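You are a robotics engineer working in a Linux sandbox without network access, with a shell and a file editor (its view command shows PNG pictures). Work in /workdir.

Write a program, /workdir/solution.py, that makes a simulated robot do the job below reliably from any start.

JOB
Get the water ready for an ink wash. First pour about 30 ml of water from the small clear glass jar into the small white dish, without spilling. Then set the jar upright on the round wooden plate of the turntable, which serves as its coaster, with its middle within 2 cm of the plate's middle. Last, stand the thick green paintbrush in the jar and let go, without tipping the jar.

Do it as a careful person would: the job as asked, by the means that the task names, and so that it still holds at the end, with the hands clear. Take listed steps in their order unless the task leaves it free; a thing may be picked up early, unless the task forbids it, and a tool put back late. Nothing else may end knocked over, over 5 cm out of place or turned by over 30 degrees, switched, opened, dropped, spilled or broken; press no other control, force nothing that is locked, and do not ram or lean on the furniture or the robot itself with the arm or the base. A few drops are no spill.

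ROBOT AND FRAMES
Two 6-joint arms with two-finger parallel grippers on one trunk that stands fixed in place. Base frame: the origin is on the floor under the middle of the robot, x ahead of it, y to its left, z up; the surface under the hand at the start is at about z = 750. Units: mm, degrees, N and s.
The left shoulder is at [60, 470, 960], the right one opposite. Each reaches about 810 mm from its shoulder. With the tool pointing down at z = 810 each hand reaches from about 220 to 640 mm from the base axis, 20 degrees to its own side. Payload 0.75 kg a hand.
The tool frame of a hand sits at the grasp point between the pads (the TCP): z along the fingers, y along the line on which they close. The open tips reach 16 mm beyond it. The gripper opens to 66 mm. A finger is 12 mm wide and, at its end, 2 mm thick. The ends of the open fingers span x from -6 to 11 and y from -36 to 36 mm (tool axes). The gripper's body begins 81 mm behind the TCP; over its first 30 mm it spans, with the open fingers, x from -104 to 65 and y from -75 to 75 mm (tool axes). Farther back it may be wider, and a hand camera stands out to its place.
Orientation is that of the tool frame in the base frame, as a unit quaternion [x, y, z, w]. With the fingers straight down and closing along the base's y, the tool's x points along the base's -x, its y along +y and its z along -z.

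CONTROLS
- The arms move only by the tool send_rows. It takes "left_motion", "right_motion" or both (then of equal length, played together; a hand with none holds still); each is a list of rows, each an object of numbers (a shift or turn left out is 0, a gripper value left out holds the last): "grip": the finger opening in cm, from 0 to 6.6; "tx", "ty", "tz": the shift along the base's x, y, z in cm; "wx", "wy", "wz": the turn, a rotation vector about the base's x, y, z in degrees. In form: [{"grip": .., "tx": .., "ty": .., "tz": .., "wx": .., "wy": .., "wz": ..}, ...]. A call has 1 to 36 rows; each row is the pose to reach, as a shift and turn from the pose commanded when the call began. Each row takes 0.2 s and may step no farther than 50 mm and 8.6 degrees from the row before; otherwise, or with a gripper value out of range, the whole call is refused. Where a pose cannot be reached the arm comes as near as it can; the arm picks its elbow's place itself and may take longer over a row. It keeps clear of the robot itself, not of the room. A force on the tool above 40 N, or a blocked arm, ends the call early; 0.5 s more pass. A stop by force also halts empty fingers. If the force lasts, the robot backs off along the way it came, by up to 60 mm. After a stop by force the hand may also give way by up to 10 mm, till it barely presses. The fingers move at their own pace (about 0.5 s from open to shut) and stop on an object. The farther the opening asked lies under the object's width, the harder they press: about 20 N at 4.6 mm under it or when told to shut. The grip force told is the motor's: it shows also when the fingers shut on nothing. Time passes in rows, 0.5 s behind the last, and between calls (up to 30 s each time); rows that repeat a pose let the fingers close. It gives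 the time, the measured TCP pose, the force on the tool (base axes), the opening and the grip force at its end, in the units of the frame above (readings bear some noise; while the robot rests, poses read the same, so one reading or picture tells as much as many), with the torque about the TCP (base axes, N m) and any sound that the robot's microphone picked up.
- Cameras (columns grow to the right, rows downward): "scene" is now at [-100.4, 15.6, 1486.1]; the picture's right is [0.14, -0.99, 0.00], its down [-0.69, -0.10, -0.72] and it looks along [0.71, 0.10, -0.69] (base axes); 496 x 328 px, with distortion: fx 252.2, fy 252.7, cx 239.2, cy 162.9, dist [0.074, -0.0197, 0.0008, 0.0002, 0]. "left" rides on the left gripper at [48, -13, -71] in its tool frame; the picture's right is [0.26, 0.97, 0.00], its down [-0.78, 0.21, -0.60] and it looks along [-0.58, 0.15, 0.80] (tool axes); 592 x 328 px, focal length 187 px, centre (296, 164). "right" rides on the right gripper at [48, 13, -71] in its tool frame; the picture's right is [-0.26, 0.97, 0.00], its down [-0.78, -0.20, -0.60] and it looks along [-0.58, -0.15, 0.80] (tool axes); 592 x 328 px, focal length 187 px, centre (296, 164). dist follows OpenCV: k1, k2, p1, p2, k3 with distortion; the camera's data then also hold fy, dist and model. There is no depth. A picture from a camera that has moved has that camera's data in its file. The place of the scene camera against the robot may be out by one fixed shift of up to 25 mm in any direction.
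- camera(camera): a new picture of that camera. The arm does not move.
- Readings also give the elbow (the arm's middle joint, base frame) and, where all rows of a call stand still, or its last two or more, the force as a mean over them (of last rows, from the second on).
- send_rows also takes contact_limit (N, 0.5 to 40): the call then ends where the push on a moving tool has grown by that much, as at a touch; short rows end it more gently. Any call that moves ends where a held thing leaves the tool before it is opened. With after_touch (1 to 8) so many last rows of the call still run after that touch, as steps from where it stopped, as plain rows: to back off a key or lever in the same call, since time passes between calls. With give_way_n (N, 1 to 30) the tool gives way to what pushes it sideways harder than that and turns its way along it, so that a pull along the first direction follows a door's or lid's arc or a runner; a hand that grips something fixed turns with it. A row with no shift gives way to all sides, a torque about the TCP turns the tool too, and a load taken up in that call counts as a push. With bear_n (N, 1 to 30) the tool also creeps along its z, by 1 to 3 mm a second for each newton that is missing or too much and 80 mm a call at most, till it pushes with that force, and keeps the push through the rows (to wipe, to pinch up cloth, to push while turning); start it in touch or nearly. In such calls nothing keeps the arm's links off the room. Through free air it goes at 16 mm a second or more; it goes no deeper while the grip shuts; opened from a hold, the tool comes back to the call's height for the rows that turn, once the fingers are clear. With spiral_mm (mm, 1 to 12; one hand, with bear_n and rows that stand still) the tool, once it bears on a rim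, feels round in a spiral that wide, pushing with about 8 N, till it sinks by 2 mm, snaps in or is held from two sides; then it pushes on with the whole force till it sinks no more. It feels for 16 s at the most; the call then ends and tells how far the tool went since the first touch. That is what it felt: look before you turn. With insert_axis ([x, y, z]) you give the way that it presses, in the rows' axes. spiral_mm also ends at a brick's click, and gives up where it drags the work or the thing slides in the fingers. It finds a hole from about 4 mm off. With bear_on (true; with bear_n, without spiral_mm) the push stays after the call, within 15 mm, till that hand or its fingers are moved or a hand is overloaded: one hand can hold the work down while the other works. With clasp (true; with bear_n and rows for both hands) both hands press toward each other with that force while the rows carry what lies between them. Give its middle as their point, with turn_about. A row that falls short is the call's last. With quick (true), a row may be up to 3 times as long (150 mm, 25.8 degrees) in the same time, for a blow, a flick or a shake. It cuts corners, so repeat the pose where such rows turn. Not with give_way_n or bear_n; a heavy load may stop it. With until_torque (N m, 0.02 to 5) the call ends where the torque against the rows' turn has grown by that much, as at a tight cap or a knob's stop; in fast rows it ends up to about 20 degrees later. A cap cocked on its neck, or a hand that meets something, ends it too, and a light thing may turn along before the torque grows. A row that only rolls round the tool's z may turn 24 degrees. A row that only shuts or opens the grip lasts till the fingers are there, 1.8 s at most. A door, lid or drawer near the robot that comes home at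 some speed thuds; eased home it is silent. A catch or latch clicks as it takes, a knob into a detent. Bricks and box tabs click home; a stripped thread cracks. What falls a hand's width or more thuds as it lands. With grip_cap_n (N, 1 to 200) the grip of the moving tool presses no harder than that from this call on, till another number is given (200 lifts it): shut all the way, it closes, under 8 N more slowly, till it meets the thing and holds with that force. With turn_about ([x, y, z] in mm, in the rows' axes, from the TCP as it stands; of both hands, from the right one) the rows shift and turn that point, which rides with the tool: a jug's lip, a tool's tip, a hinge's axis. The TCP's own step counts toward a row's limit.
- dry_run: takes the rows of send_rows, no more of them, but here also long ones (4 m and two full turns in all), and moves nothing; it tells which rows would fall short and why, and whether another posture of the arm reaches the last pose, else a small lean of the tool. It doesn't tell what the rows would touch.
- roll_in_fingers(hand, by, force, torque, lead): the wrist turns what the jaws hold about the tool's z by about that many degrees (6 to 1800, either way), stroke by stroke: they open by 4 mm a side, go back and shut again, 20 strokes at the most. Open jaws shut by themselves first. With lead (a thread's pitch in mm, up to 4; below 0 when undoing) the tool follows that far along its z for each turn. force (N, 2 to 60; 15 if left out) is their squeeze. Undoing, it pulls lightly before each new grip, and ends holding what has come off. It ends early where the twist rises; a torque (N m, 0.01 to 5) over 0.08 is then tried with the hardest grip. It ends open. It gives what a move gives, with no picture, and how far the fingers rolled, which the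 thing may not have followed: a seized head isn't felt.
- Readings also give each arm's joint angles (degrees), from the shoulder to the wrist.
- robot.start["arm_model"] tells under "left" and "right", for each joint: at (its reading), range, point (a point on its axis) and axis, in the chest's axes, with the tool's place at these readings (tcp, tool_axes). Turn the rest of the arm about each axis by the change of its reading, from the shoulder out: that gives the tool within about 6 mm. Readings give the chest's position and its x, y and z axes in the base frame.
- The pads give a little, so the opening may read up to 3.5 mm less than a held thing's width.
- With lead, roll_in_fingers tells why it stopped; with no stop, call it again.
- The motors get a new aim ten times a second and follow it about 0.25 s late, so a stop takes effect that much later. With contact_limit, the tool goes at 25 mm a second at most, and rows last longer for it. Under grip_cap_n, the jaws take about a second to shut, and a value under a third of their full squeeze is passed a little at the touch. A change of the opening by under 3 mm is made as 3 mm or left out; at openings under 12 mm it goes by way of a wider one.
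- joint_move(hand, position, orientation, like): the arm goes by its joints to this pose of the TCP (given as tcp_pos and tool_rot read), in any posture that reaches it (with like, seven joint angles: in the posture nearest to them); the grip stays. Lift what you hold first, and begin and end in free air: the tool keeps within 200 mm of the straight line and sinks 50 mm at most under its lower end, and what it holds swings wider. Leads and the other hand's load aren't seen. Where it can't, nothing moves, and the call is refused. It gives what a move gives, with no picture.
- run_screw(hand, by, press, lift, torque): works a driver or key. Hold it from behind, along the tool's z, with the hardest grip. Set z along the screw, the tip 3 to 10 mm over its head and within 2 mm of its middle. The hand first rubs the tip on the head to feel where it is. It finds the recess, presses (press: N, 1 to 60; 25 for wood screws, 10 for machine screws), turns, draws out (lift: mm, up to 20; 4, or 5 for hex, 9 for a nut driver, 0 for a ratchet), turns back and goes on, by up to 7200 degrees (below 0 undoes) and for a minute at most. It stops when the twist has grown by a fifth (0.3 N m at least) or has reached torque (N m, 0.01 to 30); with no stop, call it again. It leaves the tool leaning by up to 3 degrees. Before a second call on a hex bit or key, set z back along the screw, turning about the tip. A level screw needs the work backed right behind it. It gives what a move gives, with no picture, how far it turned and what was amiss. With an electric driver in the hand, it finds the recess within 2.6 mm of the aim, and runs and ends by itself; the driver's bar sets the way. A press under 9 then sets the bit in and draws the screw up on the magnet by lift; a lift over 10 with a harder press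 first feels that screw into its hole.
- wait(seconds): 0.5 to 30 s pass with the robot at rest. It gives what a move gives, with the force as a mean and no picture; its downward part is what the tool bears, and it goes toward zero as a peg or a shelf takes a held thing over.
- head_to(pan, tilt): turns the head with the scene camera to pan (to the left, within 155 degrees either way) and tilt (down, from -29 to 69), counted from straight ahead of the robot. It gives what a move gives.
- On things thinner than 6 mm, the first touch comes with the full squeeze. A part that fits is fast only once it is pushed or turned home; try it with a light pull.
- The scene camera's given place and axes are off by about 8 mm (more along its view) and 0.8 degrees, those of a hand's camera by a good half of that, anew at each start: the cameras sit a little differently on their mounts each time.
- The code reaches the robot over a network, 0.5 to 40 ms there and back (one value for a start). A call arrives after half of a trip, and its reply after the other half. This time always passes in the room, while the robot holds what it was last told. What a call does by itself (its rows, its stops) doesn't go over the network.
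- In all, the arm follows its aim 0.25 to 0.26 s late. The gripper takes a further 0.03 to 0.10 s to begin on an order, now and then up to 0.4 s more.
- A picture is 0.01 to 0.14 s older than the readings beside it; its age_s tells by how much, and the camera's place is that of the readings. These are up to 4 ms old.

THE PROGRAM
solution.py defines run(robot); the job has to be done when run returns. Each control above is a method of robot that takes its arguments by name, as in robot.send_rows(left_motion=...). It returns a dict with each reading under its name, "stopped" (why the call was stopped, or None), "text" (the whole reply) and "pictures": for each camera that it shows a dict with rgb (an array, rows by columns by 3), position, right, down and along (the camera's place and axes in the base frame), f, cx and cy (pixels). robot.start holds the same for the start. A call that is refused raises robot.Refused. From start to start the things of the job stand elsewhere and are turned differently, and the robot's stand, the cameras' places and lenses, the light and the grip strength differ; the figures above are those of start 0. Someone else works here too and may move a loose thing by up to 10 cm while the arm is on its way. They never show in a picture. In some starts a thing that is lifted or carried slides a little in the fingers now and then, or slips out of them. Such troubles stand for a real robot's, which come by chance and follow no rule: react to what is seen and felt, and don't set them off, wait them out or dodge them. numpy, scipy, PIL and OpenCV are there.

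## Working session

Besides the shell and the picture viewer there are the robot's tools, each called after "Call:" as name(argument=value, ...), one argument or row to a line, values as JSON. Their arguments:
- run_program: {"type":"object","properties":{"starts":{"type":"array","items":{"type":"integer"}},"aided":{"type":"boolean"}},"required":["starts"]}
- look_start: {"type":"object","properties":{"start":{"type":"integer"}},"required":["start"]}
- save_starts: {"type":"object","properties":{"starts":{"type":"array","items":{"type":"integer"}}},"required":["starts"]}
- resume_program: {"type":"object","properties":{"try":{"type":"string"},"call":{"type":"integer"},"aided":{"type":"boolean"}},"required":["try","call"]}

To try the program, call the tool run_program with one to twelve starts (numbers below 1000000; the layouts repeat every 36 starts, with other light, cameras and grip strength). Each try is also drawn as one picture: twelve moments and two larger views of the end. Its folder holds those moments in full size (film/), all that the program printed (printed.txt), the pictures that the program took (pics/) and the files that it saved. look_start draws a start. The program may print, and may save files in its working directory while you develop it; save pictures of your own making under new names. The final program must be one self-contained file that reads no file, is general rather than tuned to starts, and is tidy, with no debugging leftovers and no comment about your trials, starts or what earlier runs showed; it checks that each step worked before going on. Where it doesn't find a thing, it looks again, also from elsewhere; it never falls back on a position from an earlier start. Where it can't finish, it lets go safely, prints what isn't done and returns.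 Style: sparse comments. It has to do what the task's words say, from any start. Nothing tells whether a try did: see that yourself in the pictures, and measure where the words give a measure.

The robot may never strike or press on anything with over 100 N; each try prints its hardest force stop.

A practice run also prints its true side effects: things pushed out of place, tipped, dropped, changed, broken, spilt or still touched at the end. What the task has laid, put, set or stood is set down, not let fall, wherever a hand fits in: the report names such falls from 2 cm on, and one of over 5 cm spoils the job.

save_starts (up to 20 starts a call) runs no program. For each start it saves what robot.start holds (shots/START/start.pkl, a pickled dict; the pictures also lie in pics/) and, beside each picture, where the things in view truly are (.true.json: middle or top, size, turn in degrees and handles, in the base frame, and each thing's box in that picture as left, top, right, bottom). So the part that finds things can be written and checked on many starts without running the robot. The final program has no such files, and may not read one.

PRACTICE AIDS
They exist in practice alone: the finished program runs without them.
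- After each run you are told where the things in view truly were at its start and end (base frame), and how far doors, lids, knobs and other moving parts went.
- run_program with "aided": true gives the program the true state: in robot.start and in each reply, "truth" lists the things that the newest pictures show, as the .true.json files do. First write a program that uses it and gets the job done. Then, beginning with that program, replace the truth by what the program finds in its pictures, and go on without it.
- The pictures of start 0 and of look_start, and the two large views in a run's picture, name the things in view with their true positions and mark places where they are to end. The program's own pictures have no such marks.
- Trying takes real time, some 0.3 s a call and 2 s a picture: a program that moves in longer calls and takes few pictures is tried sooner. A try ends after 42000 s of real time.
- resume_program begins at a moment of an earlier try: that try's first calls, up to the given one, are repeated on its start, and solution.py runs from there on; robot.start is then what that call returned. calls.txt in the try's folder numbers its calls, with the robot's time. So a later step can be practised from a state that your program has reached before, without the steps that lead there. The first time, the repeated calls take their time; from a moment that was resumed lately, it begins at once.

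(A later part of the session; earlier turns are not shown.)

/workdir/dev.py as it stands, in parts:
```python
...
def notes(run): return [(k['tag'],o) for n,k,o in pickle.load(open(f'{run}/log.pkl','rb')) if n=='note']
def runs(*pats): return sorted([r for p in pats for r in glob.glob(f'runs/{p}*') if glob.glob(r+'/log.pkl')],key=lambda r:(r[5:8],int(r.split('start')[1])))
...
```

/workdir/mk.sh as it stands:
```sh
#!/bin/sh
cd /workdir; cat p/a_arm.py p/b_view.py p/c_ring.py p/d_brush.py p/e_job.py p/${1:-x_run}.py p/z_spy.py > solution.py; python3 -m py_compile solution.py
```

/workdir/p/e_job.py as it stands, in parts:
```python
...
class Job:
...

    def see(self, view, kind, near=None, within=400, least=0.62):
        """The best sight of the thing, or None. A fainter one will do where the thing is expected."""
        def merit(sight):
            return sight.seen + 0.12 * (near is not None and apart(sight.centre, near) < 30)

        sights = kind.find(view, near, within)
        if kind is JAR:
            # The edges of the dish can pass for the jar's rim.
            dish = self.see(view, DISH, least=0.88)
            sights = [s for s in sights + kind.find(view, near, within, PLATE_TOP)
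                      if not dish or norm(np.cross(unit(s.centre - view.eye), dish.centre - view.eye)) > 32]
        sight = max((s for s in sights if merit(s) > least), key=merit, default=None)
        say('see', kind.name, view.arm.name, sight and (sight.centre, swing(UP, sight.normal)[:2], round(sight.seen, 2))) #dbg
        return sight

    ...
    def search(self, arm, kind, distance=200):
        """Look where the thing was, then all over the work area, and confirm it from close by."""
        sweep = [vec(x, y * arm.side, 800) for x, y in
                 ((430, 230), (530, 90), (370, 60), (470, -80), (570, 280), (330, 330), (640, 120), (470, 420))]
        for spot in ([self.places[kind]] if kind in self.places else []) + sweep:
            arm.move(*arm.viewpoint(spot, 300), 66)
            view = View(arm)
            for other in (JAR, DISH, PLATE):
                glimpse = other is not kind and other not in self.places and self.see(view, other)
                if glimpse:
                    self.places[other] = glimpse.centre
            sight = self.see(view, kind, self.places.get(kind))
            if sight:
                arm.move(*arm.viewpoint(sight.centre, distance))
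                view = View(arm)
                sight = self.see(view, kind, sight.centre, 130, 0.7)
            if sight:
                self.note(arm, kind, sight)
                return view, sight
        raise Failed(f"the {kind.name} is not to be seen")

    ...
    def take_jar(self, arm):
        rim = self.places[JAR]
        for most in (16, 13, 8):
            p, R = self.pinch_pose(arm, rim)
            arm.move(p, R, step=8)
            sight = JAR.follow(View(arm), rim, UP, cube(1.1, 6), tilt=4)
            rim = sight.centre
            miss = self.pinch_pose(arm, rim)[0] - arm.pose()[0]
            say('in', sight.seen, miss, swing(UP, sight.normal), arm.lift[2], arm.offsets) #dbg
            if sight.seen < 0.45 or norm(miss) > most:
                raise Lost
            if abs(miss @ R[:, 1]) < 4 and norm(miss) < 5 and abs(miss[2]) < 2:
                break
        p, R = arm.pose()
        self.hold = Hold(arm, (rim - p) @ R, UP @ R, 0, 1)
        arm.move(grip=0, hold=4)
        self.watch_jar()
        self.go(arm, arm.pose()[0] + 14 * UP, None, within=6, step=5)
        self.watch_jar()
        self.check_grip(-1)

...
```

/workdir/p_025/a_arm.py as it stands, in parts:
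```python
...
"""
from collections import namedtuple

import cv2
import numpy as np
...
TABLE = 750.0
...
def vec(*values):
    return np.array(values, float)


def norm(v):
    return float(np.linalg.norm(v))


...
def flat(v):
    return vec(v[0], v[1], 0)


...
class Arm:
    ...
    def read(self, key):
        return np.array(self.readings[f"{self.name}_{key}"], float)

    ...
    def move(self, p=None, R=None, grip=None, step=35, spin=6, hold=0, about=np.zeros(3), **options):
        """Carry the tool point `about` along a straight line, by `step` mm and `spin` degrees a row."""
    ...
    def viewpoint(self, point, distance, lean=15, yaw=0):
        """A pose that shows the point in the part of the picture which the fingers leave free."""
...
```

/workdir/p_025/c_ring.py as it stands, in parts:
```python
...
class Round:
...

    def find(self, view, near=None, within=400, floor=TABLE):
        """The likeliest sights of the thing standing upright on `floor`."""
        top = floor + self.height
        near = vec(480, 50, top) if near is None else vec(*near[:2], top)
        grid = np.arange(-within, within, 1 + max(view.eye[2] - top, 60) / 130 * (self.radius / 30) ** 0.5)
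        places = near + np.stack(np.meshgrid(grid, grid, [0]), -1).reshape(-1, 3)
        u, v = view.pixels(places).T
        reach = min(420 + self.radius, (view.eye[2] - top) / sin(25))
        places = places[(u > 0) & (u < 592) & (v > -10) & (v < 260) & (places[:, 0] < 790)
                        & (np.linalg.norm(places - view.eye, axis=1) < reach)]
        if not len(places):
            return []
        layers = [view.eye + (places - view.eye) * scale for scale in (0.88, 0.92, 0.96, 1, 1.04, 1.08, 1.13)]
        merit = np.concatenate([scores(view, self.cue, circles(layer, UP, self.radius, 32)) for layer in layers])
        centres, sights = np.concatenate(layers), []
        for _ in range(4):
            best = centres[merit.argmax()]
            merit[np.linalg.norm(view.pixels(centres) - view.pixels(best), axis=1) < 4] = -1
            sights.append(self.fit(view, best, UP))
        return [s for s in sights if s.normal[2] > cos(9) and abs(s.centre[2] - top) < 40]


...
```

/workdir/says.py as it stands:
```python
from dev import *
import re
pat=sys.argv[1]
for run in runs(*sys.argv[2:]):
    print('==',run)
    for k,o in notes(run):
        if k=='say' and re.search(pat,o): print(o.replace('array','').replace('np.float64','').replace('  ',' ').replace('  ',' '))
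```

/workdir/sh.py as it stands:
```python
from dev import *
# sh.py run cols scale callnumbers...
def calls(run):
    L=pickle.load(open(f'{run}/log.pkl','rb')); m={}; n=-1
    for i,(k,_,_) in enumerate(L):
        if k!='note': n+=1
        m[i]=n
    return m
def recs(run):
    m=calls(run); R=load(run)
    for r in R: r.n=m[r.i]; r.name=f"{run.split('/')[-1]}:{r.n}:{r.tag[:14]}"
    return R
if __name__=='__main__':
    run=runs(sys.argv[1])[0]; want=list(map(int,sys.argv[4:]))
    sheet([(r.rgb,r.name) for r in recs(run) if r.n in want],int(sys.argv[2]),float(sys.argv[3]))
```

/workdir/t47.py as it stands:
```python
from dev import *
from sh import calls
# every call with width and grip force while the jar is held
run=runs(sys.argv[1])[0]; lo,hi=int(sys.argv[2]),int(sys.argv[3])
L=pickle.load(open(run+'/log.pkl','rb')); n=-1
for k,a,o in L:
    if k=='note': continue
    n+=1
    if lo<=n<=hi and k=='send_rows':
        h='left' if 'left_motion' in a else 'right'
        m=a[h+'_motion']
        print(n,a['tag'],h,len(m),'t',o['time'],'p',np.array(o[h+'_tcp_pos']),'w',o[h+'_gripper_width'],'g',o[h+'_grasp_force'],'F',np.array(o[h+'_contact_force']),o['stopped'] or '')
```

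Call:
run_program(
  starts=[87,88,89,90,91,92,93,94,95,96,97,98],
  aided=true,
)

```text
start 87: the program ran to its end; ended at 225 s after 143 calls; force stops 0; side effects: none; picture: runs/028_start87/film.png
truly, at the start (base frame, mm): water jar middle [402.0, 96.0, 794.0], turned -1.0 degrees; mixing dish middle [547.0, 302.0, 765.0], turned -78.0 degrees; turntable top [470.0, -150.0, 795.0], turned -90.0 degrees; ink brush middle [470.0, -300.0, 756.0], turned -90.0 degrees; turntable plate middle [470.0, -150.0, 788.0], turned to -0.0 degrees (shut 0.0, open 360.0)
truly, at the end (base frame, mm): water jar middle [468.0, -150.0, 839.0], turned -10.0 degrees; mixing dish middle [547.0, 302.0, 765.0], turned -78.0 degrees; turntable top [470.0, -150.0, 795.0], turned -94.0 degrees; ink brush middle [476.0, -134.0, 880.0], turned -54.0 degrees; turntable plate middle [470.0, -150.0, 788.0], turned to -3.7 degrees (shut 0.0, open 360.0)
truly, parts that move: turntable plate turns from 0 (shut) to 360 (open) degrees: -0 at the start, -4 to -0 on the way, -3.7 at the end

start 88: the program ran to its end; ended at 221 s after 144 calls; force stops 0; side effects: none; picture: runs/028_start88/film.png
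truly, at the start (base frame, mm): water jar middle [559.0, 96.0, 794.0], turned 149.0 degrees; mixing dish middle [423.0, 292.0, 765.0], turned -47.0 degrees; turntable top [470.0, -100.0, 795.0], turned -90.0 degrees; ink brush middle [470.0, -250.0, 756.0], turned -90.0 degrees; turntable plate middle [470.0, -100.0, 788.0], turned to -0.0 degrees (shut 0.0, open 360.0)
truly, at the end (base frame, mm): water jar middle [469.0, -101.0, 839.0], turned 118.0 degrees; mixing dish middle [423.0, 292.0, 765.0], turned -47.0 degrees; turntable top [470.0, -100.0, 795.0], turned -91.0 degrees; ink brush middle [477.0, -84.0, 880.0], turned -63.0 degrees; turntable plate middle [470.0, -100.0, 788.0], turned to -1.5 degrees (shut 0.0, open 360.0)
truly, parts that move: turntable plate turns from 0 (shut) to 360 (open) degrees: -0 at the start, -1.6 to -0 on the way, -1.5 at the end

start 89: the program ran to its end; ended at 82 s after 33 calls; force stops 0; side effects: none; picture: runs/028_start89/film.png
truly, at the start (base frame, mm): water jar middle [377.0, 104.0, 794.0], turned -3.0 degrees; mixing dish middle [487.0, 263.0, 765.0], turned -43.0 degrees; turntable top [470.0, -50.0, 795.0], turned -90.0 degrees; ink brush middle [470.0, -200.0, 756.0], turned -90.0 degrees; turntable plate middle [470.0, -50.0, 788.0], turned to -0.0 degrees (shut 0.0, open 360.0)
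truly, at the end (base frame, mm): water jar middle [377.0, 104.0, 794.0], turned -3.0 degrees; mixing dish middle [487.0, 263.0, 765.0], turned -43.0 degrees; turntable top [470.0, -50.0, 795.0], turned -90.0 degrees; ink brush middle [470.0, -200.0, 756.0], turned -90.0 degrees
truly, parts that move: turntable plate turns from 0 (shut) to 360 (open) degrees: -0 at the start, -0 to -0 on the way, -0 at the end
Stopped: the jar is not to be seen.
Not done: pouring the water.
Not done: setting the jar on the plate.
Not done: standing the brush in the jar.

start 90: the program ran to its end; ended at 263 s after 175 calls; force stops 0; side effects: none; picture: runs/028_start90/film.png
truly, at the start (base frame, mm): water jar middle [519.0, 156.0, 794.0], turned -64.0 degrees; mixing dish middle [534.0, 320.0, 765.0], turned 173.0 degrees; turntable top [520.0, -50.0, 795.0], turned -90.0 degrees; ink brush middle [520.0, -200.0, 756.0], turned -90.0 degrees; turntable plate middle [520.0, -50.0, 788.0], turned to -0.0 degrees (shut 0.0, open 360.0)
truly, at the end (base frame, mm): water jar middle [517.0, -49.0, 839.0], turned -83.0 degrees; mixing dish middle [534.0, 320.0, 765.0], turned 173.0 degrees; ink brush middle [518.0, -31.0, 880.0], turned -68.0 degrees
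truly, parts that move: turntable plate turns from 0 (shut) to 360 (open) degrees: -0 at the start, -0 to 12.6 on the way, 12.6 at the end
recover 82 ['place_jar', 'take_jar', 'check_grip']

start 91: the program ran to its end; ended at 249 s after 159 calls; force stops 0; side effects: none; picture: runs/028_start91/film.png
truly, at the start (base frame, mm): water jar middle [582.0, 249.0, 794.0], turned 117.0 degrees; mixing dish middle [545.0, 396.0, 765.0], turned 152.0 degrees; turntable top [520.0, -50.0, 795.0], turned -90.0 degrees; ink brush middle [520.0, -200.0, 756.0], turned -90.0 degrees; turntable plate middle [520.0, -50.0, 788.0], turned to -0.0 degrees (shut 0.0, open 360.0)
truly, at the end (base frame, mm): water jar middle [518.0, -48.0, 839.0], turned 79.0 degrees; mixing dish middle [545.0, 396.0, 765.0], turned 152.0 degrees; ink brush middle [521.0, -30.0, 880.0], turned -85.0 degrees
truly, parts that move: turntable plate turns from 0 (shut) to 360 (open) degrees: -0 at the start, -0 to 15 on the way, 15 at the end
recover 77 ['place_jar', 'take_jar']

start 92: the program ran to its end; ended at 293 s after 194 calls; force stops 0; side effects: none; picture: runs/028_start92/film.png
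truly, at the start (base frame, mm): water jar middle [488.0, 59.0, 794.0], turned 81.0 degrees; mixing dish middle [525.0, 208.0, 765.0], turned -70.0 degrees; turntable top [470.0, -150.0, 795.0], turned -90.0 degrees; ink brush middle [470.0, -300.0, 756.0], turned -90.0 degrees; turntable plate middle [470.0, -150.0, 788.0], turned to -0.0 degrees (shut 0.0, open 360.0)
truly, at the end (base frame, mm): water jar middle [469.0, -146.0, 839.0], turned 57.0 degrees; mixing dish middle [525.0, 208.0, 765.0], turned -70.0 degrees; turntable top [470.0, -150.0, 795.0], turned -91.0 degrees; ink brush middle [478.0, -130.0, 880.0], turned -36.0 degrees; turntable plate middle [470.0, -150.0, 788.0], turned to -1.3 degrees (shut 0.0, open 360.0)
truly, parts that move: turntable plate turns from 0 (shut) to 360 (open) degrees: -0 at the start, -2.8 to -0 on the way, -1.3 at the end
recover 32 ['pour', 'take_jar', 'check_grip']

start 93: the program ran to its end; ended at 225 s after 143 calls; force stops 0; side effects: none; picture: runs/028_start93/film.png
truly, at the start (base frame, mm): water jar middle [551.0, 87.0, 794.0], turned 38.0 degrees; mixing dish middle [551.0, 234.0, 765.0], turned -173.0 degrees; turntable top [470.0, -100.0, 795.0], turned -90.0 degrees; ink brush middle [470.0, -250.0, 756.0], turned -90.0 degrees; turntable plate middle [470.0, -100.0, 788.0], turned to -0.0 degrees (shut 0.0, open 360.0)
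truly, at the end (base frame, mm): water jar middle [469.0, -100.0, 839.0], turned 17.0 degrees; mixing dish middle [551.0, 234.0, 765.0], turned -173.0 degrees; turntable top [470.0, -100.0, 795.0], turned -91.0 degrees; ink brush middle [472.0, -81.0, 880.0], turned -73.0 degrees
truly, parts that move: turntable plate turns from 0 (shut) to 360 (open) degrees: -0 at the start, -0.5 to 0.8 on the way, -0.5 at the end

start 94: the program ran to its end; ended at 218 s after 138 calls; force stops 0; side effects: none; picture: runs/028_start94/film.png
truly, at the start (base frame, mm): water jar middle [444.0, 154.0, 794.0], turned 165.0 degrees; mixing dish middle [455.0, 290.0, 765.0], turned 9.0 degrees; turntable top [470.0, -150.0, 795.0], turned -90.0 degrees; ink brush middle [470.0, -300.0, 756.0], turned -90.0 degrees; turntable plate middle [470.0, -150.0, 788.0], turned to -0.0 degrees (shut 0.0, open 360.0)
truly, at the end (base frame, mm): water jar middle [473.0, -149.0, 839.0], turned 139.0 degrees; mixing dish middle [455.0, 290.0, 765.0], turned 9.0 degrees; turntable top [470.0, -150.0, 795.0], turned -94.0 degrees; ink brush middle [479.0, -132.0, 880.0], turned -79.0 degrees; turntable plate middle [470.0, -150.0, 788.0], turned to -4.2 degrees (shut 0.0, open 360.0)
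truly, parts that move: turntable plate turns from 0 (shut) to 360 (open) degrees: -0 at the start, -4.2 to -0 on the way, -4.2 at the end

start 95: the program ran to its end; ended at 227 s after 145 calls; force stops 0; side effects: none; picture: runs/028_start95/film.png
truly, at the start (base frame, mm): water jar middle [496.0, 102.0, 794.0], turned -28.0 degrees; mixing dish middle [550.0, 289.0, 765.0], turned -49.0 degrees; turntable top [520.0, -100.0, 795.0], turned -90.0 degrees; ink brush middle [520.0, -250.0, 756.0], turned -90.0 degrees; turntable plate middle [520.0, -100.0, 788.0], turned to -0.0 degrees (shut 0.0, open 360.0)
truly, at the end (base frame, mm): water jar middle [519.0, -97.0, 839.0], turned -64.0 degrees; mixing dish middle [550.0, 289.0, 765.0], turned -49.0 degrees; turntable top [520.0, -100.0, 795.0], turned -95.0 degrees; ink brush middle [525.0, -80.0, 880.0], turned -77.0 degrees
truly, parts that move: turntable plate turns from 0 (shut) to 360 (open) degrees: -0 at the start, -5.7 to -0 on the way, -5.3 at the end

start 96: the program ran to its end; ended at 221 s after 141 calls; force stops 0; side effects: none; picture: runs/028_start96/film.png
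truly, at the start (base frame, mm): water jar middle [527.0, 107.0, 794.0], turned -88.0 degrees; mixing dish middle [477.0, 230.0, 765.0], turned -116.0 degrees; turntable top [470.0, -100.0, 795.0], turned -90.0 degrees; ink brush middle [470.0, -250.0, 756.0], turned -90.0 degrees; turntable plate middle [470.0, -100.0, 788.0], turned to -0.0 degrees (shut 0.0, open 360.0)
truly, at the end (base frame, mm): water jar middle [469.0, -100.0, 839.0], turned -114.0 degrees; mixing dish middle [477.0, 230.0, 765.0], turned -116.0 degrees; turntable top [470.0, -100.0, 795.0], turned -93.0 degrees; ink brush middle [476.0, -83.0, 880.0], turned -78.0 degrees; turntable plate middle [470.0, -100.0, 788.0], turned to -3.0 degrees (shut 0.0, open 360.0)
truly, parts that move: turntable plate turns from 0 (shut) to 360 (open) degrees: -0 at the start, -3 to 0.3 on the way, -3 at the end

start 97: the program ran to its end; ended at 222 s after 141 calls; force stops 0; side effects: none; picture: runs/028_start97/film.png
truly, at the start (base frame, mm): water jar middle [376.0, 141.0, 794.0], turned -30.0 degrees; mixing dish middle [471.0, 328.0, 765.0], turned -146.0 degrees; turntable top [470.0, -100.0, 795.0], turned -90.0 degrees; ink brush middle [470.0, -250.0, 756.0], turned -90.0 degrees; turntable plate middle [470.0, -100.0, 788.0], turned to -0.0 degrees (shut 0.0, open 360.0)
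truly, at the end (base frame, mm): water jar middle [466.0, -95.0, 839.0], turned -51.0 degrees; mixing dish middle [471.0, 328.0, 765.0], turned -146.0 degrees; turntable top [470.0, -100.0, 795.0], turned -81.0 degrees; ink brush middle [476.0, -80.0, 880.0], turned -32.0 degrees; turntable plate middle [470.0, -100.0, 788.0], turned to 9.0 degrees (shut 0.0, open 360.0)
truly, parts that move: turntable plate turns from 0 (shut) to 360 (open) degrees: -0 at the start, -0 to 9 on the way, 9 at the end

start 98: the program ran to its end; ended at 228 s after 143 calls; force stops 0; side effects: none; picture: runs/028_start98/film.png
truly, at the start (base frame, mm): water jar middle [573.0, 146.0, 794.0], turned 165.0 degrees; mixing dish middle [371.0, 346.0, 765.0], turned -139.0 degrees; turntable top [470.0, -50.0, 795.0], turned -90.0 degrees; ink brush middle [470.0, -200.0, 756.0], turned -90.0 degrees; turntable plate middle [470.0, -50.0, 788.0], turned to -0.0 degrees (shut 0.0, open 360.0)
truly, at the end (base frame, mm): water jar middle [468.0, -48.0, 839.0], turned 132.0 degrees; mixing dish middle [371.0, 346.0, 765.0], turned -139.0 degrees; turntable top [470.0, -50.0, 795.0], turned -95.0 degrees; ink brush middle [472.0, -30.0, 880.0], turned -89.0 degrees
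truly, parts that move: turntable plate turns from 0 (shut) to 360 (open) degrees: -0 at the start, -4.7 to -0 on the way, -4.7 at the end
```

```bash
cd /workdir && python3 says.py '.' 028_start89 | cut -c1-150; rm -f v/a.png; python3 sh.py 028_start89 3 1 3 7 9 11 13 15 17 19 21; python3 says.py 'GAUGE' 028 | tr '\n' ' '
```

```text
== runs/028_start89
[3] see dish left (([481.2, 255.5, 790.5]), ([-2.8, -1.3]), (1.0))
[3] see jar left None
[3] see dish left (([481.2, 255.5, 790.5]), ([-2.8, -1.3]), (1.0))
[3] see plate left None
[5] see dish left None
[5] see jar left (([792.6, 269.3, 873.3]), ([ 5.1, -2. ]), (0.63))
[5] see plate left (([475.6, -60.7, 805.5]), ([-2.7, 0.8]), (0.89))
[7] see plate left (([465.8, -60.3, 801.3]), ([-3.4, -0.3]), (0.88))
[9] see dish left (([472.7, 272.4, 783.9]), ([-0.2, 0.7]), (1.0))
[11] see dish left (([476.2, 270.9, 780.1]), ([-0.7, 0.5]), (1.0))
[13] see dish left None
[13] see jar left None
[15] see dish left (([473.6, 276.4, 781.9]), ([-0.1, -0.3]), (1.0))
[15] see jar left None
[17] see dish left None
[17] see jar left (([778.8, 277.7, 875.1]), ([7. , 3.5]), (0.66))
[19] see dish left None
[19] see jar left None
[21] see dish left (([471.5, 274.9, 782.9]), ([ 0.2, -1.6]), (1.0))
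[21] see jar left None
[23] see dish left None
[23] see jar left None
[25] see dish left None
[25] see jar left None
[27] see dish left (([468.9, 282.7, 781.8]), ([-0.6, -0.8]), (0.95))
[27] see jar left None
[29] see dish left None
[29] see jar left None
[31] see dish left (([476.7, 275.9, 778.3]), ([-1.7, -0.7]), (1.0))
[31] see jar left None
== runs/028_start87 [57] GAUGE 0.96 11.55 30.49 == runs/028_start88 [59] GAUGE 1.00 11.15 32.08 == runs/028_start89 == runs/028_start90 [60] GAUGE 1.00 12.03 28.57 == runs/028_start91 [57] GAUGE 1.00 11.91 29.04 == runs/028_start92 [96] GAUGE 1.00 12.04 28.55 == runs/028_start93 [57] GAUGE 0.99 11.00 32.68 == runs/028_start94 [54] GAUGE 1.00 11.73 29.76 == runs/028_start95 [56] GAUGE 1.00 10.89 33.12 == runs/028_start96 [55] GAUGE 1.00 11.79 29.52 == runs/028_start97 [57] GAUGE 0.99 10.89 33.12 == runs/028_start98 [58] GAUGE 1.00 11.92 29.00 
```

View /workdir/v/a.png

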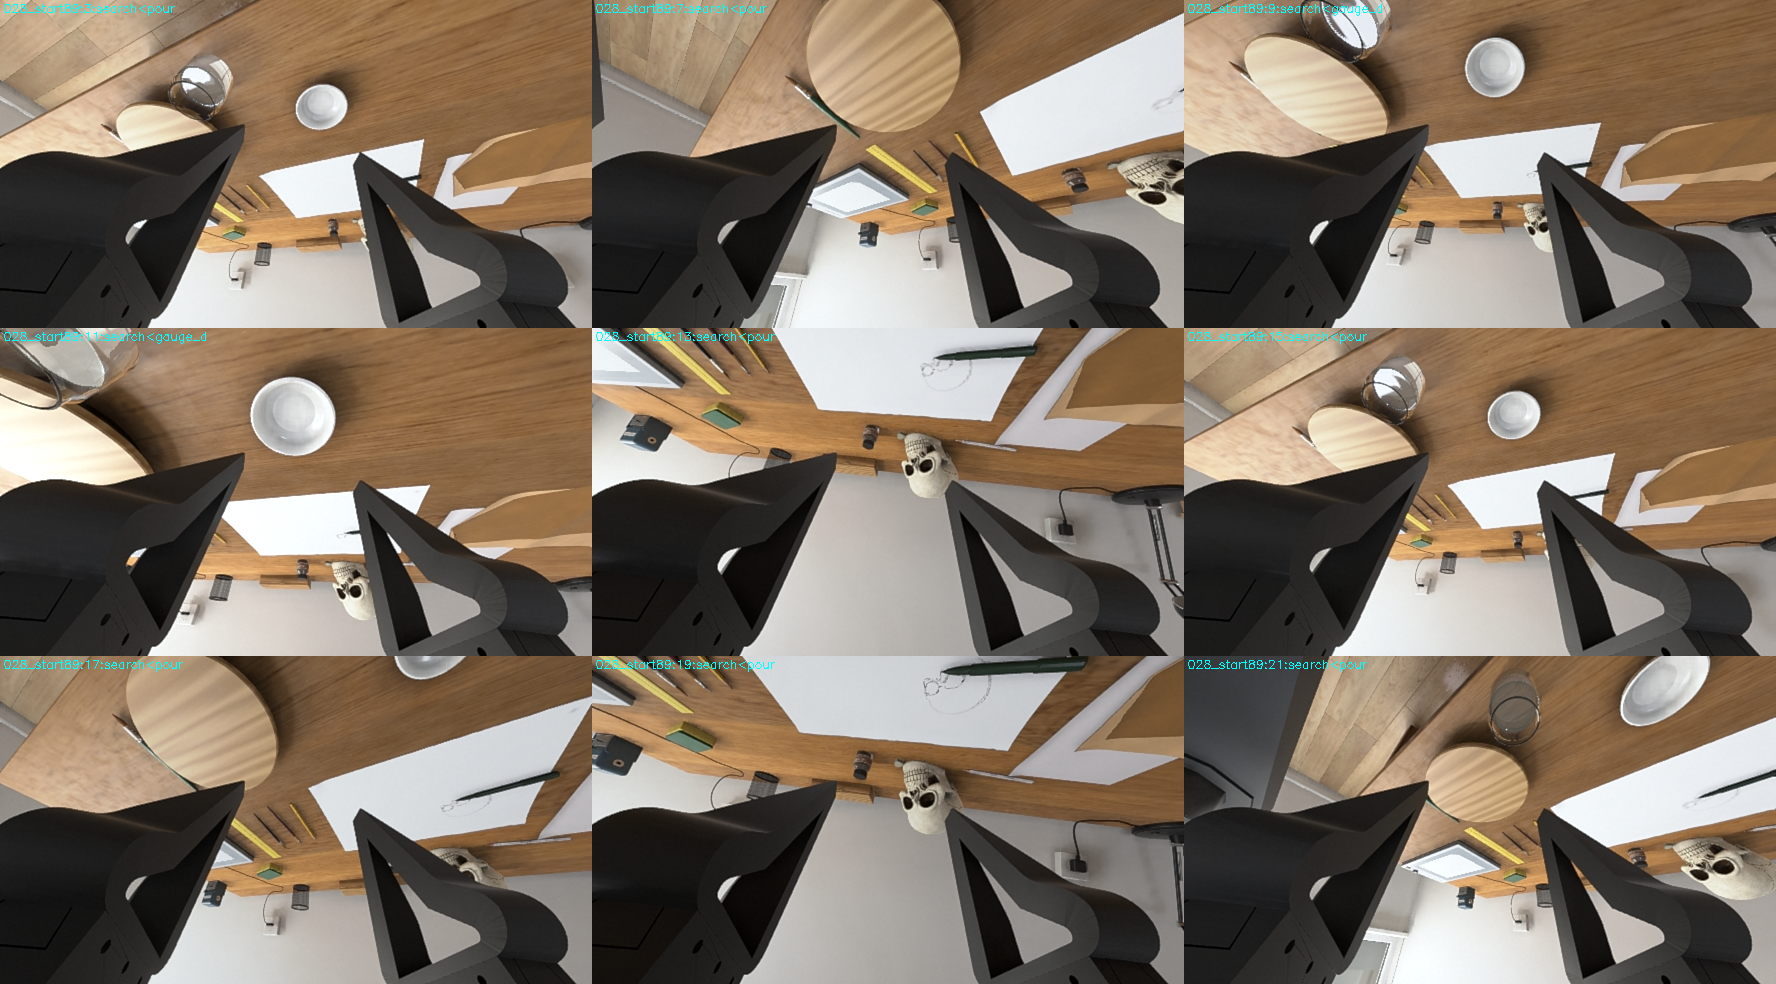

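```bash
cd /workdir && python3 - <<'E'
s=open('p/e_job.py').read()
s=s.replace('''    def see(self, view, kind, near=None, within=400, least=0.62):''','''    def see(self, view, kind, near=None, within=None, least=0.62):''')
s=s.replace('''        for spot in ([self.places[kind]] if kind in self.places else []) + sweep:
            arm.move(*arm.viewpoint(spot, 300), 66)
''','''        for (far, yaw), spot in product(((300, 0), (240, -30)), ([self.places[kind]] if kind in self.places else []) + sweep):
            arm.move(*arm.viewpoint(spot, far, yaw=yaw * arm.side), 66)
''')
open('p/e_job.py','w').write(s)
s=open('p/a_arm.py').read()
s=s.replace('from collections import namedtuple\n','from collections import namedtuple\nfrom itertools import product\n')
open('p/a_arm.py','w').write(s)
s=open('p/c_ring.py').read()
s=s.replace('''    def find(self, view, near=None, within=400, floor=TABLE):
        """The likeliest sights of the thing standing upright on `floor`."""
        top = floor + self.height
        near = vec(480, 50, top) if near is None else vec(*near[:2], top)
''','''    def find(self, view, near=None, within=None, floor=TABLE):
        """The likeliest sights of the thing standing upright on `floor`, anywhere in reach unless `within` is given."""
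        top = floor + self.height
        near, within = (vec(*near[:2], top), within) if within else (vec(480, 50, top), 400)
''')
open('p/c_ring.py','w').write(s)
E
python3 says.py '\] (in|held|slid|RECOVER|water)' 028_start90 028_start91 028_start92 026_start78 | cut -c1-200 | grep -B6 -A1 RECOVER | cut -c1-190
```

```text
[74] in 0.76 [ 0.2 -2.6 2.7] [-0.1 -1.2 0. ] 0.16 [ 0. 0.3 0.4 -0.3 0.1 0.4]
[76] in 0.71 [1.8 0.4 2.8] [ 0.4 -1.8 0. ] 0.16 [ 0. 0.3 0.4 -0.3 0.1 0.4]
[78] in 0.87 [-1.3 0.5 -5.5] [ 0.7 -1.9 0. ] 0.16 [ 0. 0.3 0.4 -0.3 0.1 0.4]
[80] held 0.64 [ -2. -27.3 1. ] axis [-24.9 10. -50.6] tilt 4.57 w 3.90 wet 0.52 48.44 true [[359.0, 46.0, 797.0], 5]
[83] held 0.61 [ -1.1 -27.8 1.5] axis [-24.8 7.3 -51.1] tilt 7.57 w 3.80 wet 0.60 47.43 true [[356.0, 45.0, 808.0], 7]
[83] slid too far
[83] RECOVER [' File "solution.py", line 749, in check_grip', ' raise Lost'] ['attempt', 'work', 'place_jar', 'take_jar', 'check_grip']
[105] water 47.73 0.82 [-0.6 0.4 0. ]
--
[74] water 48.03 0.66 [ 0. 0.1 -0. ]
[76] water 48.84 0.68 [0.1 0.2 0. ]
[78] in 0.66 [-0.3 -0.2 0.6] [ 0.4 -0.2 0. ] 0.89 [ 0. -0. 0.1 2.5 0.6 0.4]
[80] held 0.42 [ -5.4 -25.7 -10.2] axis [-24.4 17.1 -49. ] tilt 2.60 w 4.50 wet 0.67 51.13 true [[410.0, 88.0, 795.0], 2]
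[82] held 0.63 [ -3.7 -27.8 1. ] axis [-25.2 10.7 -50.3] tilt 3.87 w 4.50 wet 0.46 48.83 true [[410.0, 94.0, 796.0], 4]
[82] slid too far
[82] RECOVER [' File "solution.py", line 749, in check_grip', ' raise Lost'] ['attempt', 'work', 'place_jar', 'take_jar', 'check_grip']
[84] held 0.59 [ -2.3 -28.1 2.2] axis [-25.5 7.3 -50.8] tilt 3.91 w 4.20 wet 0.42 50.17 true [[407.0, 90.0, 803.0], 4]
--
[40] held 0.64 [-4.7 25.6 -8.4] axis [-21.4 -17.7 -50.1] tilt 34.07 w 4.90 wet 0.62 49.82 true [[538.0, 341.0, 851.0], 35]
[69] water 47.29 0.74 [-0.9 0.3 -0. ]
[71] water 47.83 0.68 [-0.4 0.4 -0. ]
[73] water 48.07 0.56 [-0.1 0.1 0. ]
[75] in 0.45 [-0.2 -1.3 2.1] [-2.6 -2.4 0. ] -0.14 [ 0. 0.3 -0.1 -1.2 -1.7 0.3]
[77] in 0.56 [ 8. 8.2 -6.2] [ 4.6 -1.5 0. ] -0.14 [ 0. 0.3 -0.1 -1.2 -1.7 0.3]
[77] RECOVER [' File "solution.py", line 701, in take_jar', ' raise Lost'] ['attempt', 'work', 'place_jar', 'take_jar']
[88] water 47.50 0.71 [-0.7 0.2 -0. ]
--
[23] in 0.84 [-0.3 -0.4 2.8] [ 0.8 -1.4 0. ] 1.10 [ 0. 0.2 0. -1.3 -0.2 -2.1]
[25] in 0.76 [ 2.1 -0.4 2.9] [ 0.8 -1.5 0. ] 1.10 [ 0. 0.2 0. -1.3 -0.2 -2.1]
[27] in 0.90 [-1.4 1.3 -4. ] [ 0.8 -1.1 0. ] 1.10 [ 0. 0.2 0. -1.3 -0.2 -2.1]
[29] held 0.57 [-3.5 25.7 -4.3] axis [-23.2 -13.4 -50.6] tilt 1.85 w 5.80 wet 0.56 42.10 true [[490.0, 52.0, 795.0], 2]
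[32] held 0.61 [-2.7 27.9 0.4] axis [-24.5 -8.3 -51.1] tilt 6.52 w 5.40 wet 0.62 39.35 true [[486.0, 49.0, 806.0], 6]
[32] slid too far
[32] RECOVER [' File "solution.py", line 749, in check_grip', ' raise Lost'] ['attempt', 'work', 'pour', 'take_jar', 'check_grip']
[58] water 38.46 0.79 [0.1 0.3 0. ]
```

```bash
cd /workdir && cat t43.py; python3 t47.py 028_start90 70 84 | cut -c1-130; python3 t47.py 028_start92 18 34 | cut -c1-130; python3 t47.py 028_start91 68 80 | cut -c1-130
```

```text
from sh import *
import re
num=lambda s:[float(x) for x in re.findall(r'-?\d+\.?\d*',s)]
for run in runs(*sys.argv[1:]):
    I=[];H=[]
    for k,o in notes(run):
        if '] in ' in o:
            v=num(o); I.append('%.2f/%.0f/%.0f'%(v[1],np.linalg.norm(v[2:5]),np.linalg.norm(v[5:8])))
        if '] held' in o:
            v=num(o); H.append((v[1],v[8]-v[-1],v[10]))
    H=np.array(H)
    if len(H): print(run[5:].replace('_start',':'),' '.join(I[:9]),'| held min %.2f med %.2f tilterr %.0f wet %.2f'%(H[:,0].min(),np.median(H[:,0]),np.abs(H[:,1]).max(),np.median(H[:,2])))
71 approach_jar<place_jar right 10 t 114.5 p [374.6  55.7 917.4] w 28.0 g 0.1 F [-11.7 -16.6  -0.2] 
73 approach_jar<place_jar right 2 t 118.7 p [379.4  70.  891.1] w 28.0 g 0.1 F [-12.7 -19.5  -0.1] 
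75 approach_jar<place_jar right 2 t 122.4 p [379.9  81.3 871.5] w 28.0 g 0.0 F [-13.2 -20.6   0.4] 
77 take_jar<place_jar right 6 t 126.6 p [384.  106.1 833.3] w 28.0 g 0.1 F [-16.7 -24.7   1.8] 
79 take_jar<place_jar right 5 t 128.3 p [383.1 106.9 832.9] w 4.5 g 21.0 F [ -7.4 -11.8   2.7] 
81 go<take_jar right 3 t 130.0 p [385.9 107.3 844.1] w 4.5 g 20.7 F [-1.  -2.8 -8.8] 
83 go<carry right 2 t 131.6 p [383.9 105.5 851.4] w 4.2 g 21.1 F [ -3.4  -5.3 -10.6] 
18 approach_jar<pour left 2 t 41.1 p [459.2  70.2 901.9] w 28.1 g 0.0 F [-10.6  10.6   1. ] 
20 approach_jar<pour left 2 t 45.6 p [462.7  60.  874.6] w 28.1 g 0.0 F [-11.1  11.1   2.1] 
22 take_jar<pour left 6 t 50.3 p [468.9  38.6 835.6] w 28.1 g 0.0 F [-13.6  11.5   2.9] 
24 take_jar<pour left 1 t 51.2 p [466.8  38.9 835.8] w 28.1 g 0.0 F [ 16.1 -13.3  -6. ] 
26 take_jar<pour left 1 t 52.0 p [470.1  36.9 842.6] w 28.1 g 0.2 F [-1.1 -0.3 -7.9] 
28 take_jar<pour left 5 t 53.8 p [472.7  37.  844.9] w 5.8 g 20.9 F [ 12.4 -10.1   0.7] 
30 go<take_jar left 3 t 55.5 p [471.7  40.7 848.6] w 5.4 g 20.8 F [  2.3   0.2 -11.2] 
31 go<take_jar left 3 t 56.7 p [470.6  34.6 857.5] w 5.4 g 20.8 F [  0.9  -0.7 -12.5] 
33 go<carry left 3 t 58.6 p [468.8  35.8 854.6] w 5.4 g 21.3 F [ 18.  -15.9  -7.1] 
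34 go<carry left 1 t 59.4 p [470.   36.  856.4] w 5.4 g 21.0 F [ 13.3 -10.4  -9.4] 
68 approach_jar<place_jar right 10 t 115.6 p [390.4  44.4 918.6] w 28.1 g 0.1 F [-13.  -16.2   0.1] 
70 approach_jar<place_jar right 2 t 119.7 p [391.2  57.2 888.7] w 28.1 g 0.1 F [-0.6 -2.2  5.7] 
72 approach_jar<place_jar right 2 t 123.2 p [399.3  75.6 872.7] w 28.1 g 0.0 F [-13.5 -19.6   2.2] 
74 take_jar<place_jar right 6 t 127.0 p [403.2 101.  835.9] w 28.1 g 0.0 F [-16.3 -23.6   3.2] 
76 take_jar<place_jar right 1 t 127.8 p [401.8 100.1 835.9] w 28.1 g 0.1 F [-18.9 -24.9   2. ] 
78 free_hands<attempt right 8 t 130.0 p [405.  102.4 938. ] w 28.1 g 0.0 F [-2.6 -2.7 -9.2] 
79 search<place_jar right 5 t 131.5 p [ 366.8   -3.2 1039.9] w 65.9 g 0.1 F [14.2 20.1  5.7] 
```

```bash
cd /workdir && cat > t50.py <<'E'
from sh import *
import re
num=lambda s:[float(x) for x in re.findall(r'-?\d+\.?\d*',s)]
rows=[]
for run in runs(*sys.argv[1:]):
    I=[];H=[]
    def flush():
        if I and len(H)>1: rows.append((I[0][2],run[5:].replace('_start',':'),[i.round(0).tolist() for i in I],[h[0] for h in H[:2]]+[H[-1][0]],[h[1] for h in H[:2]]+[H[-1][1]],[h[2] for h in H[:2]]))
    for k,o in notes(run):
        if '] in ' in o:
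            if H: flush(); I=[];H=[]
            v=num(o); I.append(np.array(v[2:5]))
        if 'RECOVER' in o: flush(); I=[];H=[]
        if '] held' in o:
            v=num(o); H.append((v[4],v[9],v[8]))
    flush()
rows.sort()
z=np.array([r[0] for r in rows]); print(len(rows),'first miss z pct',np.percentile(z,(2,10,50,90,98)))
for r in rows:
    if len(r[2])>1 or r[3][-1]>-5: print(r[1],*r[2],'rimz',r[3],'w',r[4],'tilt',r[5])
one=[r for r in rows if len(r[2])==1]
print('single',len(one),'rimz',np.percentile([r[3][0] for r in one],(0,10,50,90,100)),'end',np.percentile([r[3][2] for r in one],(0,10,50,90,100)))
E
python3 t50.py 019 020 021 023 024 025 026 028
```

```text
131 first miss z pct [-1.  -0.2  1.3  2.9  3.5]
023:99 [2.0, -0.0, -4.0] [1.0, 1.0, -2.0] [-8.0, 11.0, 2.0] rimz [-24.7, -28.3, -31.1] w [7.1, 5.4, 3.7] tilt [1.99, 7.56]
023:135 [2.0, 0.0, -3.0] [-1.0, 4.0, -0.0] rimz [-9.9, -12.2, -2.0] w [7.0, 6.7, 6.5] tilt [5.89, 1.77]
019:40 [2.0, 1.0, -1.0] rimz [-6.7, -6.9, -1.2] w [5.5, 5.5, 3.9] tilt [0.58, 0.93]
028:90 [-0.0, -0.0, 1.0] rimz [-10.2, 1.0, 1.0] w [4.5, 4.5, 4.5] tilt [2.6, 3.87]
026:81 [1.0, 0.0, 1.0] rimz [-11.3, -11.0, 7.3] w [4.5, 4.5, 3.3] tilt [2.76, 2.69]
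025:135 [2.0, 1.0, 2.0] [-0.0, 2.0, -1.0] rimz [-4.2, -2.9, -3.4] w [5.8, 5.4, 5.4] tilt [1.59, 4.91]
026:77 [-0.0, 1.0, 2.0] [0.0, 0.0, 1.0] rimz [-10.8, -10.6, -9.9] w [5.8, 5.8, 5.2] tilt [2.05, 3.2]
020:54 [0.0, 0.0, 2.0] [-1.0, -2.0, 1.0] rimz [-9.4, -8.7, -9.0] w [4.3, 4.3, 4.3] tilt [2.43, 2.3]
020:55 [0.0, 0.0, 2.0] [-0.0, 2.0, 0.0] rimz [-7.4, -7.3, -7.4] w [4.9, 4.9, 4.4] tilt [1.13, 0.84]
026:83 [-1.0, -0.0, 2.0] [0.0, 0.0, 3.0] [1.0, -0.0, 2.0] rimz [-8.1, -8.1, -8.3] w [4.9, 4.9, 4.9] tilt [2.27, 1.44]
019:49 [2.0, -1.0, 2.0] [1.0, -0.0, 2.0] [-2.0, 1.0, -4.0] rimz [-1.4, -0.4, -0.4] w [4.3, 4.3, 4.3] tilt [3.37, 5.62]
025:171 [2.0, 0.0, 2.0] [-1.0, 2.0, -4.0] [1.0, -1.0, 4.0] rimz [-13.1, -11.8, -13.0] w [4.6, 4.6, 4.2] tilt [2.72, 2.97]
020:52 [-0.0, -2.0, 2.0] [1.0, 1.0, 2.0] rimz [-9.7, -9.7, -10.1] w [4.6, 4.6, 4.6] tilt [1.93, 1.99]
020:55 [-0.0, -1.0, 2.0] [-1.0, -5.0, 1.0] rimz [-5.0, -4.0, -3.8] w [5.3, 5.3, 4.9] tilt [2.08, 3.09]
021:59 [1.0, 0.0, 2.0] [-1.0, 0.0, 1.0] rimz [-9.4, -9.2, -10.3] w [5.1, 5.1, 5.1] tilt [1.83, 1.65]
021:63 [1.0, -1.0, 2.0] [0.0, -0.0, 0.0] rimz [-6.6, -6.6, -6.4] w [5.4, 5.4, 5.4] tilt [1.35, 0.74]
028:91 [1.0, -0.0, 2.0] [-0.0, 0.0, 0.0] rimz [-7.6, -8.1, -8.4] w [4.9, 4.9, 4.9] tilt [2.1, 2.31]
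028:93 [2.0, -0.0, 2.0] [0.0, 1.0, 2.0] rimz [-8.7, -8.6, -10.0] w [3.9, 3.9, 3.9] tilt [1.07, 1.19]
028:97 [-1.0, -2.0, 2.0] [1.0, 1.0, 2.0] [0.0, 1.0, 2.0] rimz [-6.9, -9.7, -12.1] w [5.2, 5.2, 5.2] tilt [5.58, 1.86]
026:81 [-0.0, -0.0, 2.0] [0.0, 0.0, -2.0] rimz [-5.2, -4.2, -3.6] w [4.7, 4.6, 4.3] tilt [0.11, 1.82]
019:43 [1.0, 0.0, 2.0] [-2.0, 2.0, 0.0] rimz [-7.2, -6.6, -8.3] w [5.2, 5.2, 4.8] tilt [1.13, 0.86]
026:80 [0.0, -0.0, 2.0] [-0.0, 1.0, -1.0] rimz [-4.4, -4.3, -4.6] w [4.9, 4.9, 4.2] tilt [2.7, 3.11]
028:93 [0.0, -1.0, 2.0] [1.0, 1.0, 1.0] rimz [-8.7, -8.9, -10.5] w [4.4, 4.4, 3.9] tilt [0.93, 1.32]
020:70 [0.0, -1.0, 3.0] [2.0, 0.0, 2.0] [-0.0, 1.0, -3.0] rimz [-1.6, -0.5, -0.5] w [4.5, 4.2, 4.2] tilt [3.21, 5.94]
024:135 [2.0, 1.0, 3.0] [-1.0, 1.0, -0.0] rimz [-5.7, -4.9, -6.1] w [5.6, 5.4, 5.4] tilt [1.85, 2.9]
026:78 [0.0, -3.0, 3.0] [2.0, 0.0, 3.0] [-1.0, 0.0, -6.0] rimz [1.0, 1.5, 1.5] w [3.9, 3.8, 3.8] tilt [4.57, 7.57]
028:90 [2.0, -1.0, 3.0] [-0.0, -0.0, 1.0] rimz [-9.5, -9.3, -9.8] w [5.0, 5.0, 5.0] tilt [1.47, 1.52]
020:54 [1.0, 1.0, 3.0] [-1.0, 0.0, -1.0] rimz [-5.6, -5.9, -6.7] w [5.3, 4.9, 4.9] tilt [1.48, 1.9]
020:69 [2.0, 1.0, 3.0] [2.0, 2.0, -3.0] [-2.0, -1.0, 2.0] rimz [-10.1, -9.6, -12.0] w [5.0, 5.0, 5.0] tilt [2.36, 1.92]
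028:92 [-0.0, -0.0, 3.0] [2.0, -0.0, 3.0] [-1.0, 1.0, -4.0] rimz [-4.3, 0.4, 0.4] w [5.8, 5.4, 5.4] tilt [1.85, 6.52]
019:41 [-1.0, -2.0, 3.0] [1.0, 0.0, 4.0] [-0.0, 1.0, 2.0] rimz [-8.0, -7.8, -9.3] w [5.0, 5.0, 4.8] tilt [1.7, 1.0]
020:75 [3.0, 0.0, 3.0] [1.0, 1.0, -5.0] [1.0, -0.0, 6.0] rimz [-12.7, -13.0, -14.6] w [4.9, 4.9, 4.9] tilt [0.27, 0.63]
021:57 [-1.0, 1.0, 3.0] [-0.0, 0.0, 1.0] rimz [-6.0, -6.3, -6.7] w [5.0, 5.0, 5.0] tilt [0.17, 1.2]
023:67 [2.0, 1.0, 3.0] [-4.0, 0.0, -2.0] rimz [-5.1, -5.0, -3.9] w [4.8, 4.8, 3.9] tilt [1.15, 2.96]
028:88 [-1.0, 0.0, 3.0] [0.0, 1.0, 2.0] rimz [-9.3, -8.7, -10.1] w [4.6, 4.4, 4.4] tilt [2.36, 1.79]
019:41 [-4.0, 0.0, 3.0] [-11.0, 6.0, 7.0] [9.0, -7.0, -5.0] rimz [-0.9, 1.6, 1.6] w [5.1, 4.2, 4.2] tilt [2.02, 8.23]
019:44 [1.0, 1.0, 3.0] [-1.0, 1.0, 2.0] [1.0, -0.0, -2.0] rimz [-6.5, -6.4, -7.3] w [4.2, 4.2, 3.8] tilt [0.39, 0.33]
020:52 [-0.0, -2.0, 3.0] [-1.0, 1.0, -1.0] rimz [-5.8, -5.6, -6.3] w [4.4, 4.4, 4.4] tilt [0.51, 1.31]
023:65 [2.0, 2.0, 3.0] [-1.0, 0.0, 2.0] rimz [-7.4, -7.1, -8.4] w [5.1, 5.1, 5.1] tilt [1.33, 0.78]
028:87 [-0.0, 2.0, 3.0] [1.0, 2.0, -1.0] rimz [-7.6, -7.8, -7.5] w [4.6, 4.6, 4.6] tilt [0.26, 0.7]
028:95 [1.0, 1.0, 3.0] [0.0, -0.0, -0.0] rimz [-5.8, -5.6, -6.7] w [4.7, 4.7, 4.7] tilt [1.3, 1.53]
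019:51 [0.0, 0.0, 3.0] [-1.0, 1.0, -1.0] rimz [-5.4, -5.9, -5.9] w [5.3, 5.3, 5.3] tilt [2.19, 2.17]
023:63 [-4.0, 7.0, 3.0] [-12.0, 12.0, 6.0] [-34.0, 32.0, 22.0] rimz [-35.4, -37.8, 1.1] w [5.1, 4.3, 3.9] tilt [15.21, 23.69]
026:85 [1.0, 1.0, 4.0] [-2.0, 2.0, -4.0] [2.0, -2.0, 4.0] rimz [-12.3, -12.4, -12.2] w [5.3, 5.3, 5.3] tilt [3.33, 3.48]
026:81 [1.0, -0.0, 4.0] [-1.0, 2.0, -3.0] [-0.0, 1.0, 4.0] rimz [-14.9, -15.1, -14.9] w [4.4, 4.4, 4.4] tilt [0.72, 0.95]
021:60 [-4.0, 4.0, 8.0] [6.0, -4.0, -3.0] [0.0, -0.0, -2.0] rimz [-5.0, -4.3, -4.6] w [4.6, 4.4, 4.4] tilt [0.73, 2.49]
single 88 rimz [-16.2 -10.6  -9.1  -7.3  -1.3] end [-12.8 -11.2  -9.6  -7.6   7.3]
```

```bash
cd /workdir && python3 - <<'E'
s=open('p/e_job.py').read()
s=s.replace("if abs(miss @ R[:, 1]) < 4 and norm(miss) < 5 and abs(miss[2]) < 2:","if abs(miss @ R[:, 1]) < 4 and norm(flat(miss)) < 5 and -2 < miss[2] < 4.5:")
open('p/e_job.py','w').write(s)
E
cat t40.py; python3 t40.py 028_start90 028_start91 028_start97 026_start85 | cut -c1-170
```

```text
from sh import *
for run in runs(*sys.argv[1:]):
    L=pickle.load(open(run+'/log.pkl','rb')); n=-1; last=None; out=[]
    for k,a,o in L:
        if k=='note': continue
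        n+=1
        t=o.get('truth') or []; t=t.get('things',t) if isinstance(t,dict) else t
        for x in t:
            if x['name']=='turntable':
                v=x.get('turn',x.get('yaw'))
                if last is None: keys=x
                if last is not None and v!=last: out.append(f"{n}:{a['tag'][:9]}:{v+90:.0f}")
                last=v
    print(run[5:],' '.join(out))
print(keys)
026_start85 95:touch_dow:-2 96:touch_dow:-5 97:touch_dow:-9 98:release<s:-10
028_start90 125:touch_dow:4 126:touch_dow:7 127:touch_dow:10 128:release<s:13
028_start91 108:touch_dow:4 109:touch_dow:10 110:release<s:15
028_start97 91:touch_dow:1 92:touch_dow:5 93:touch_dow:8 94:release<s:9
{'name': 'turntable', 'top': [470.0, -100.0, 795.0], 'size': [156.0, 156.0], 'yaw': -90.0}
```

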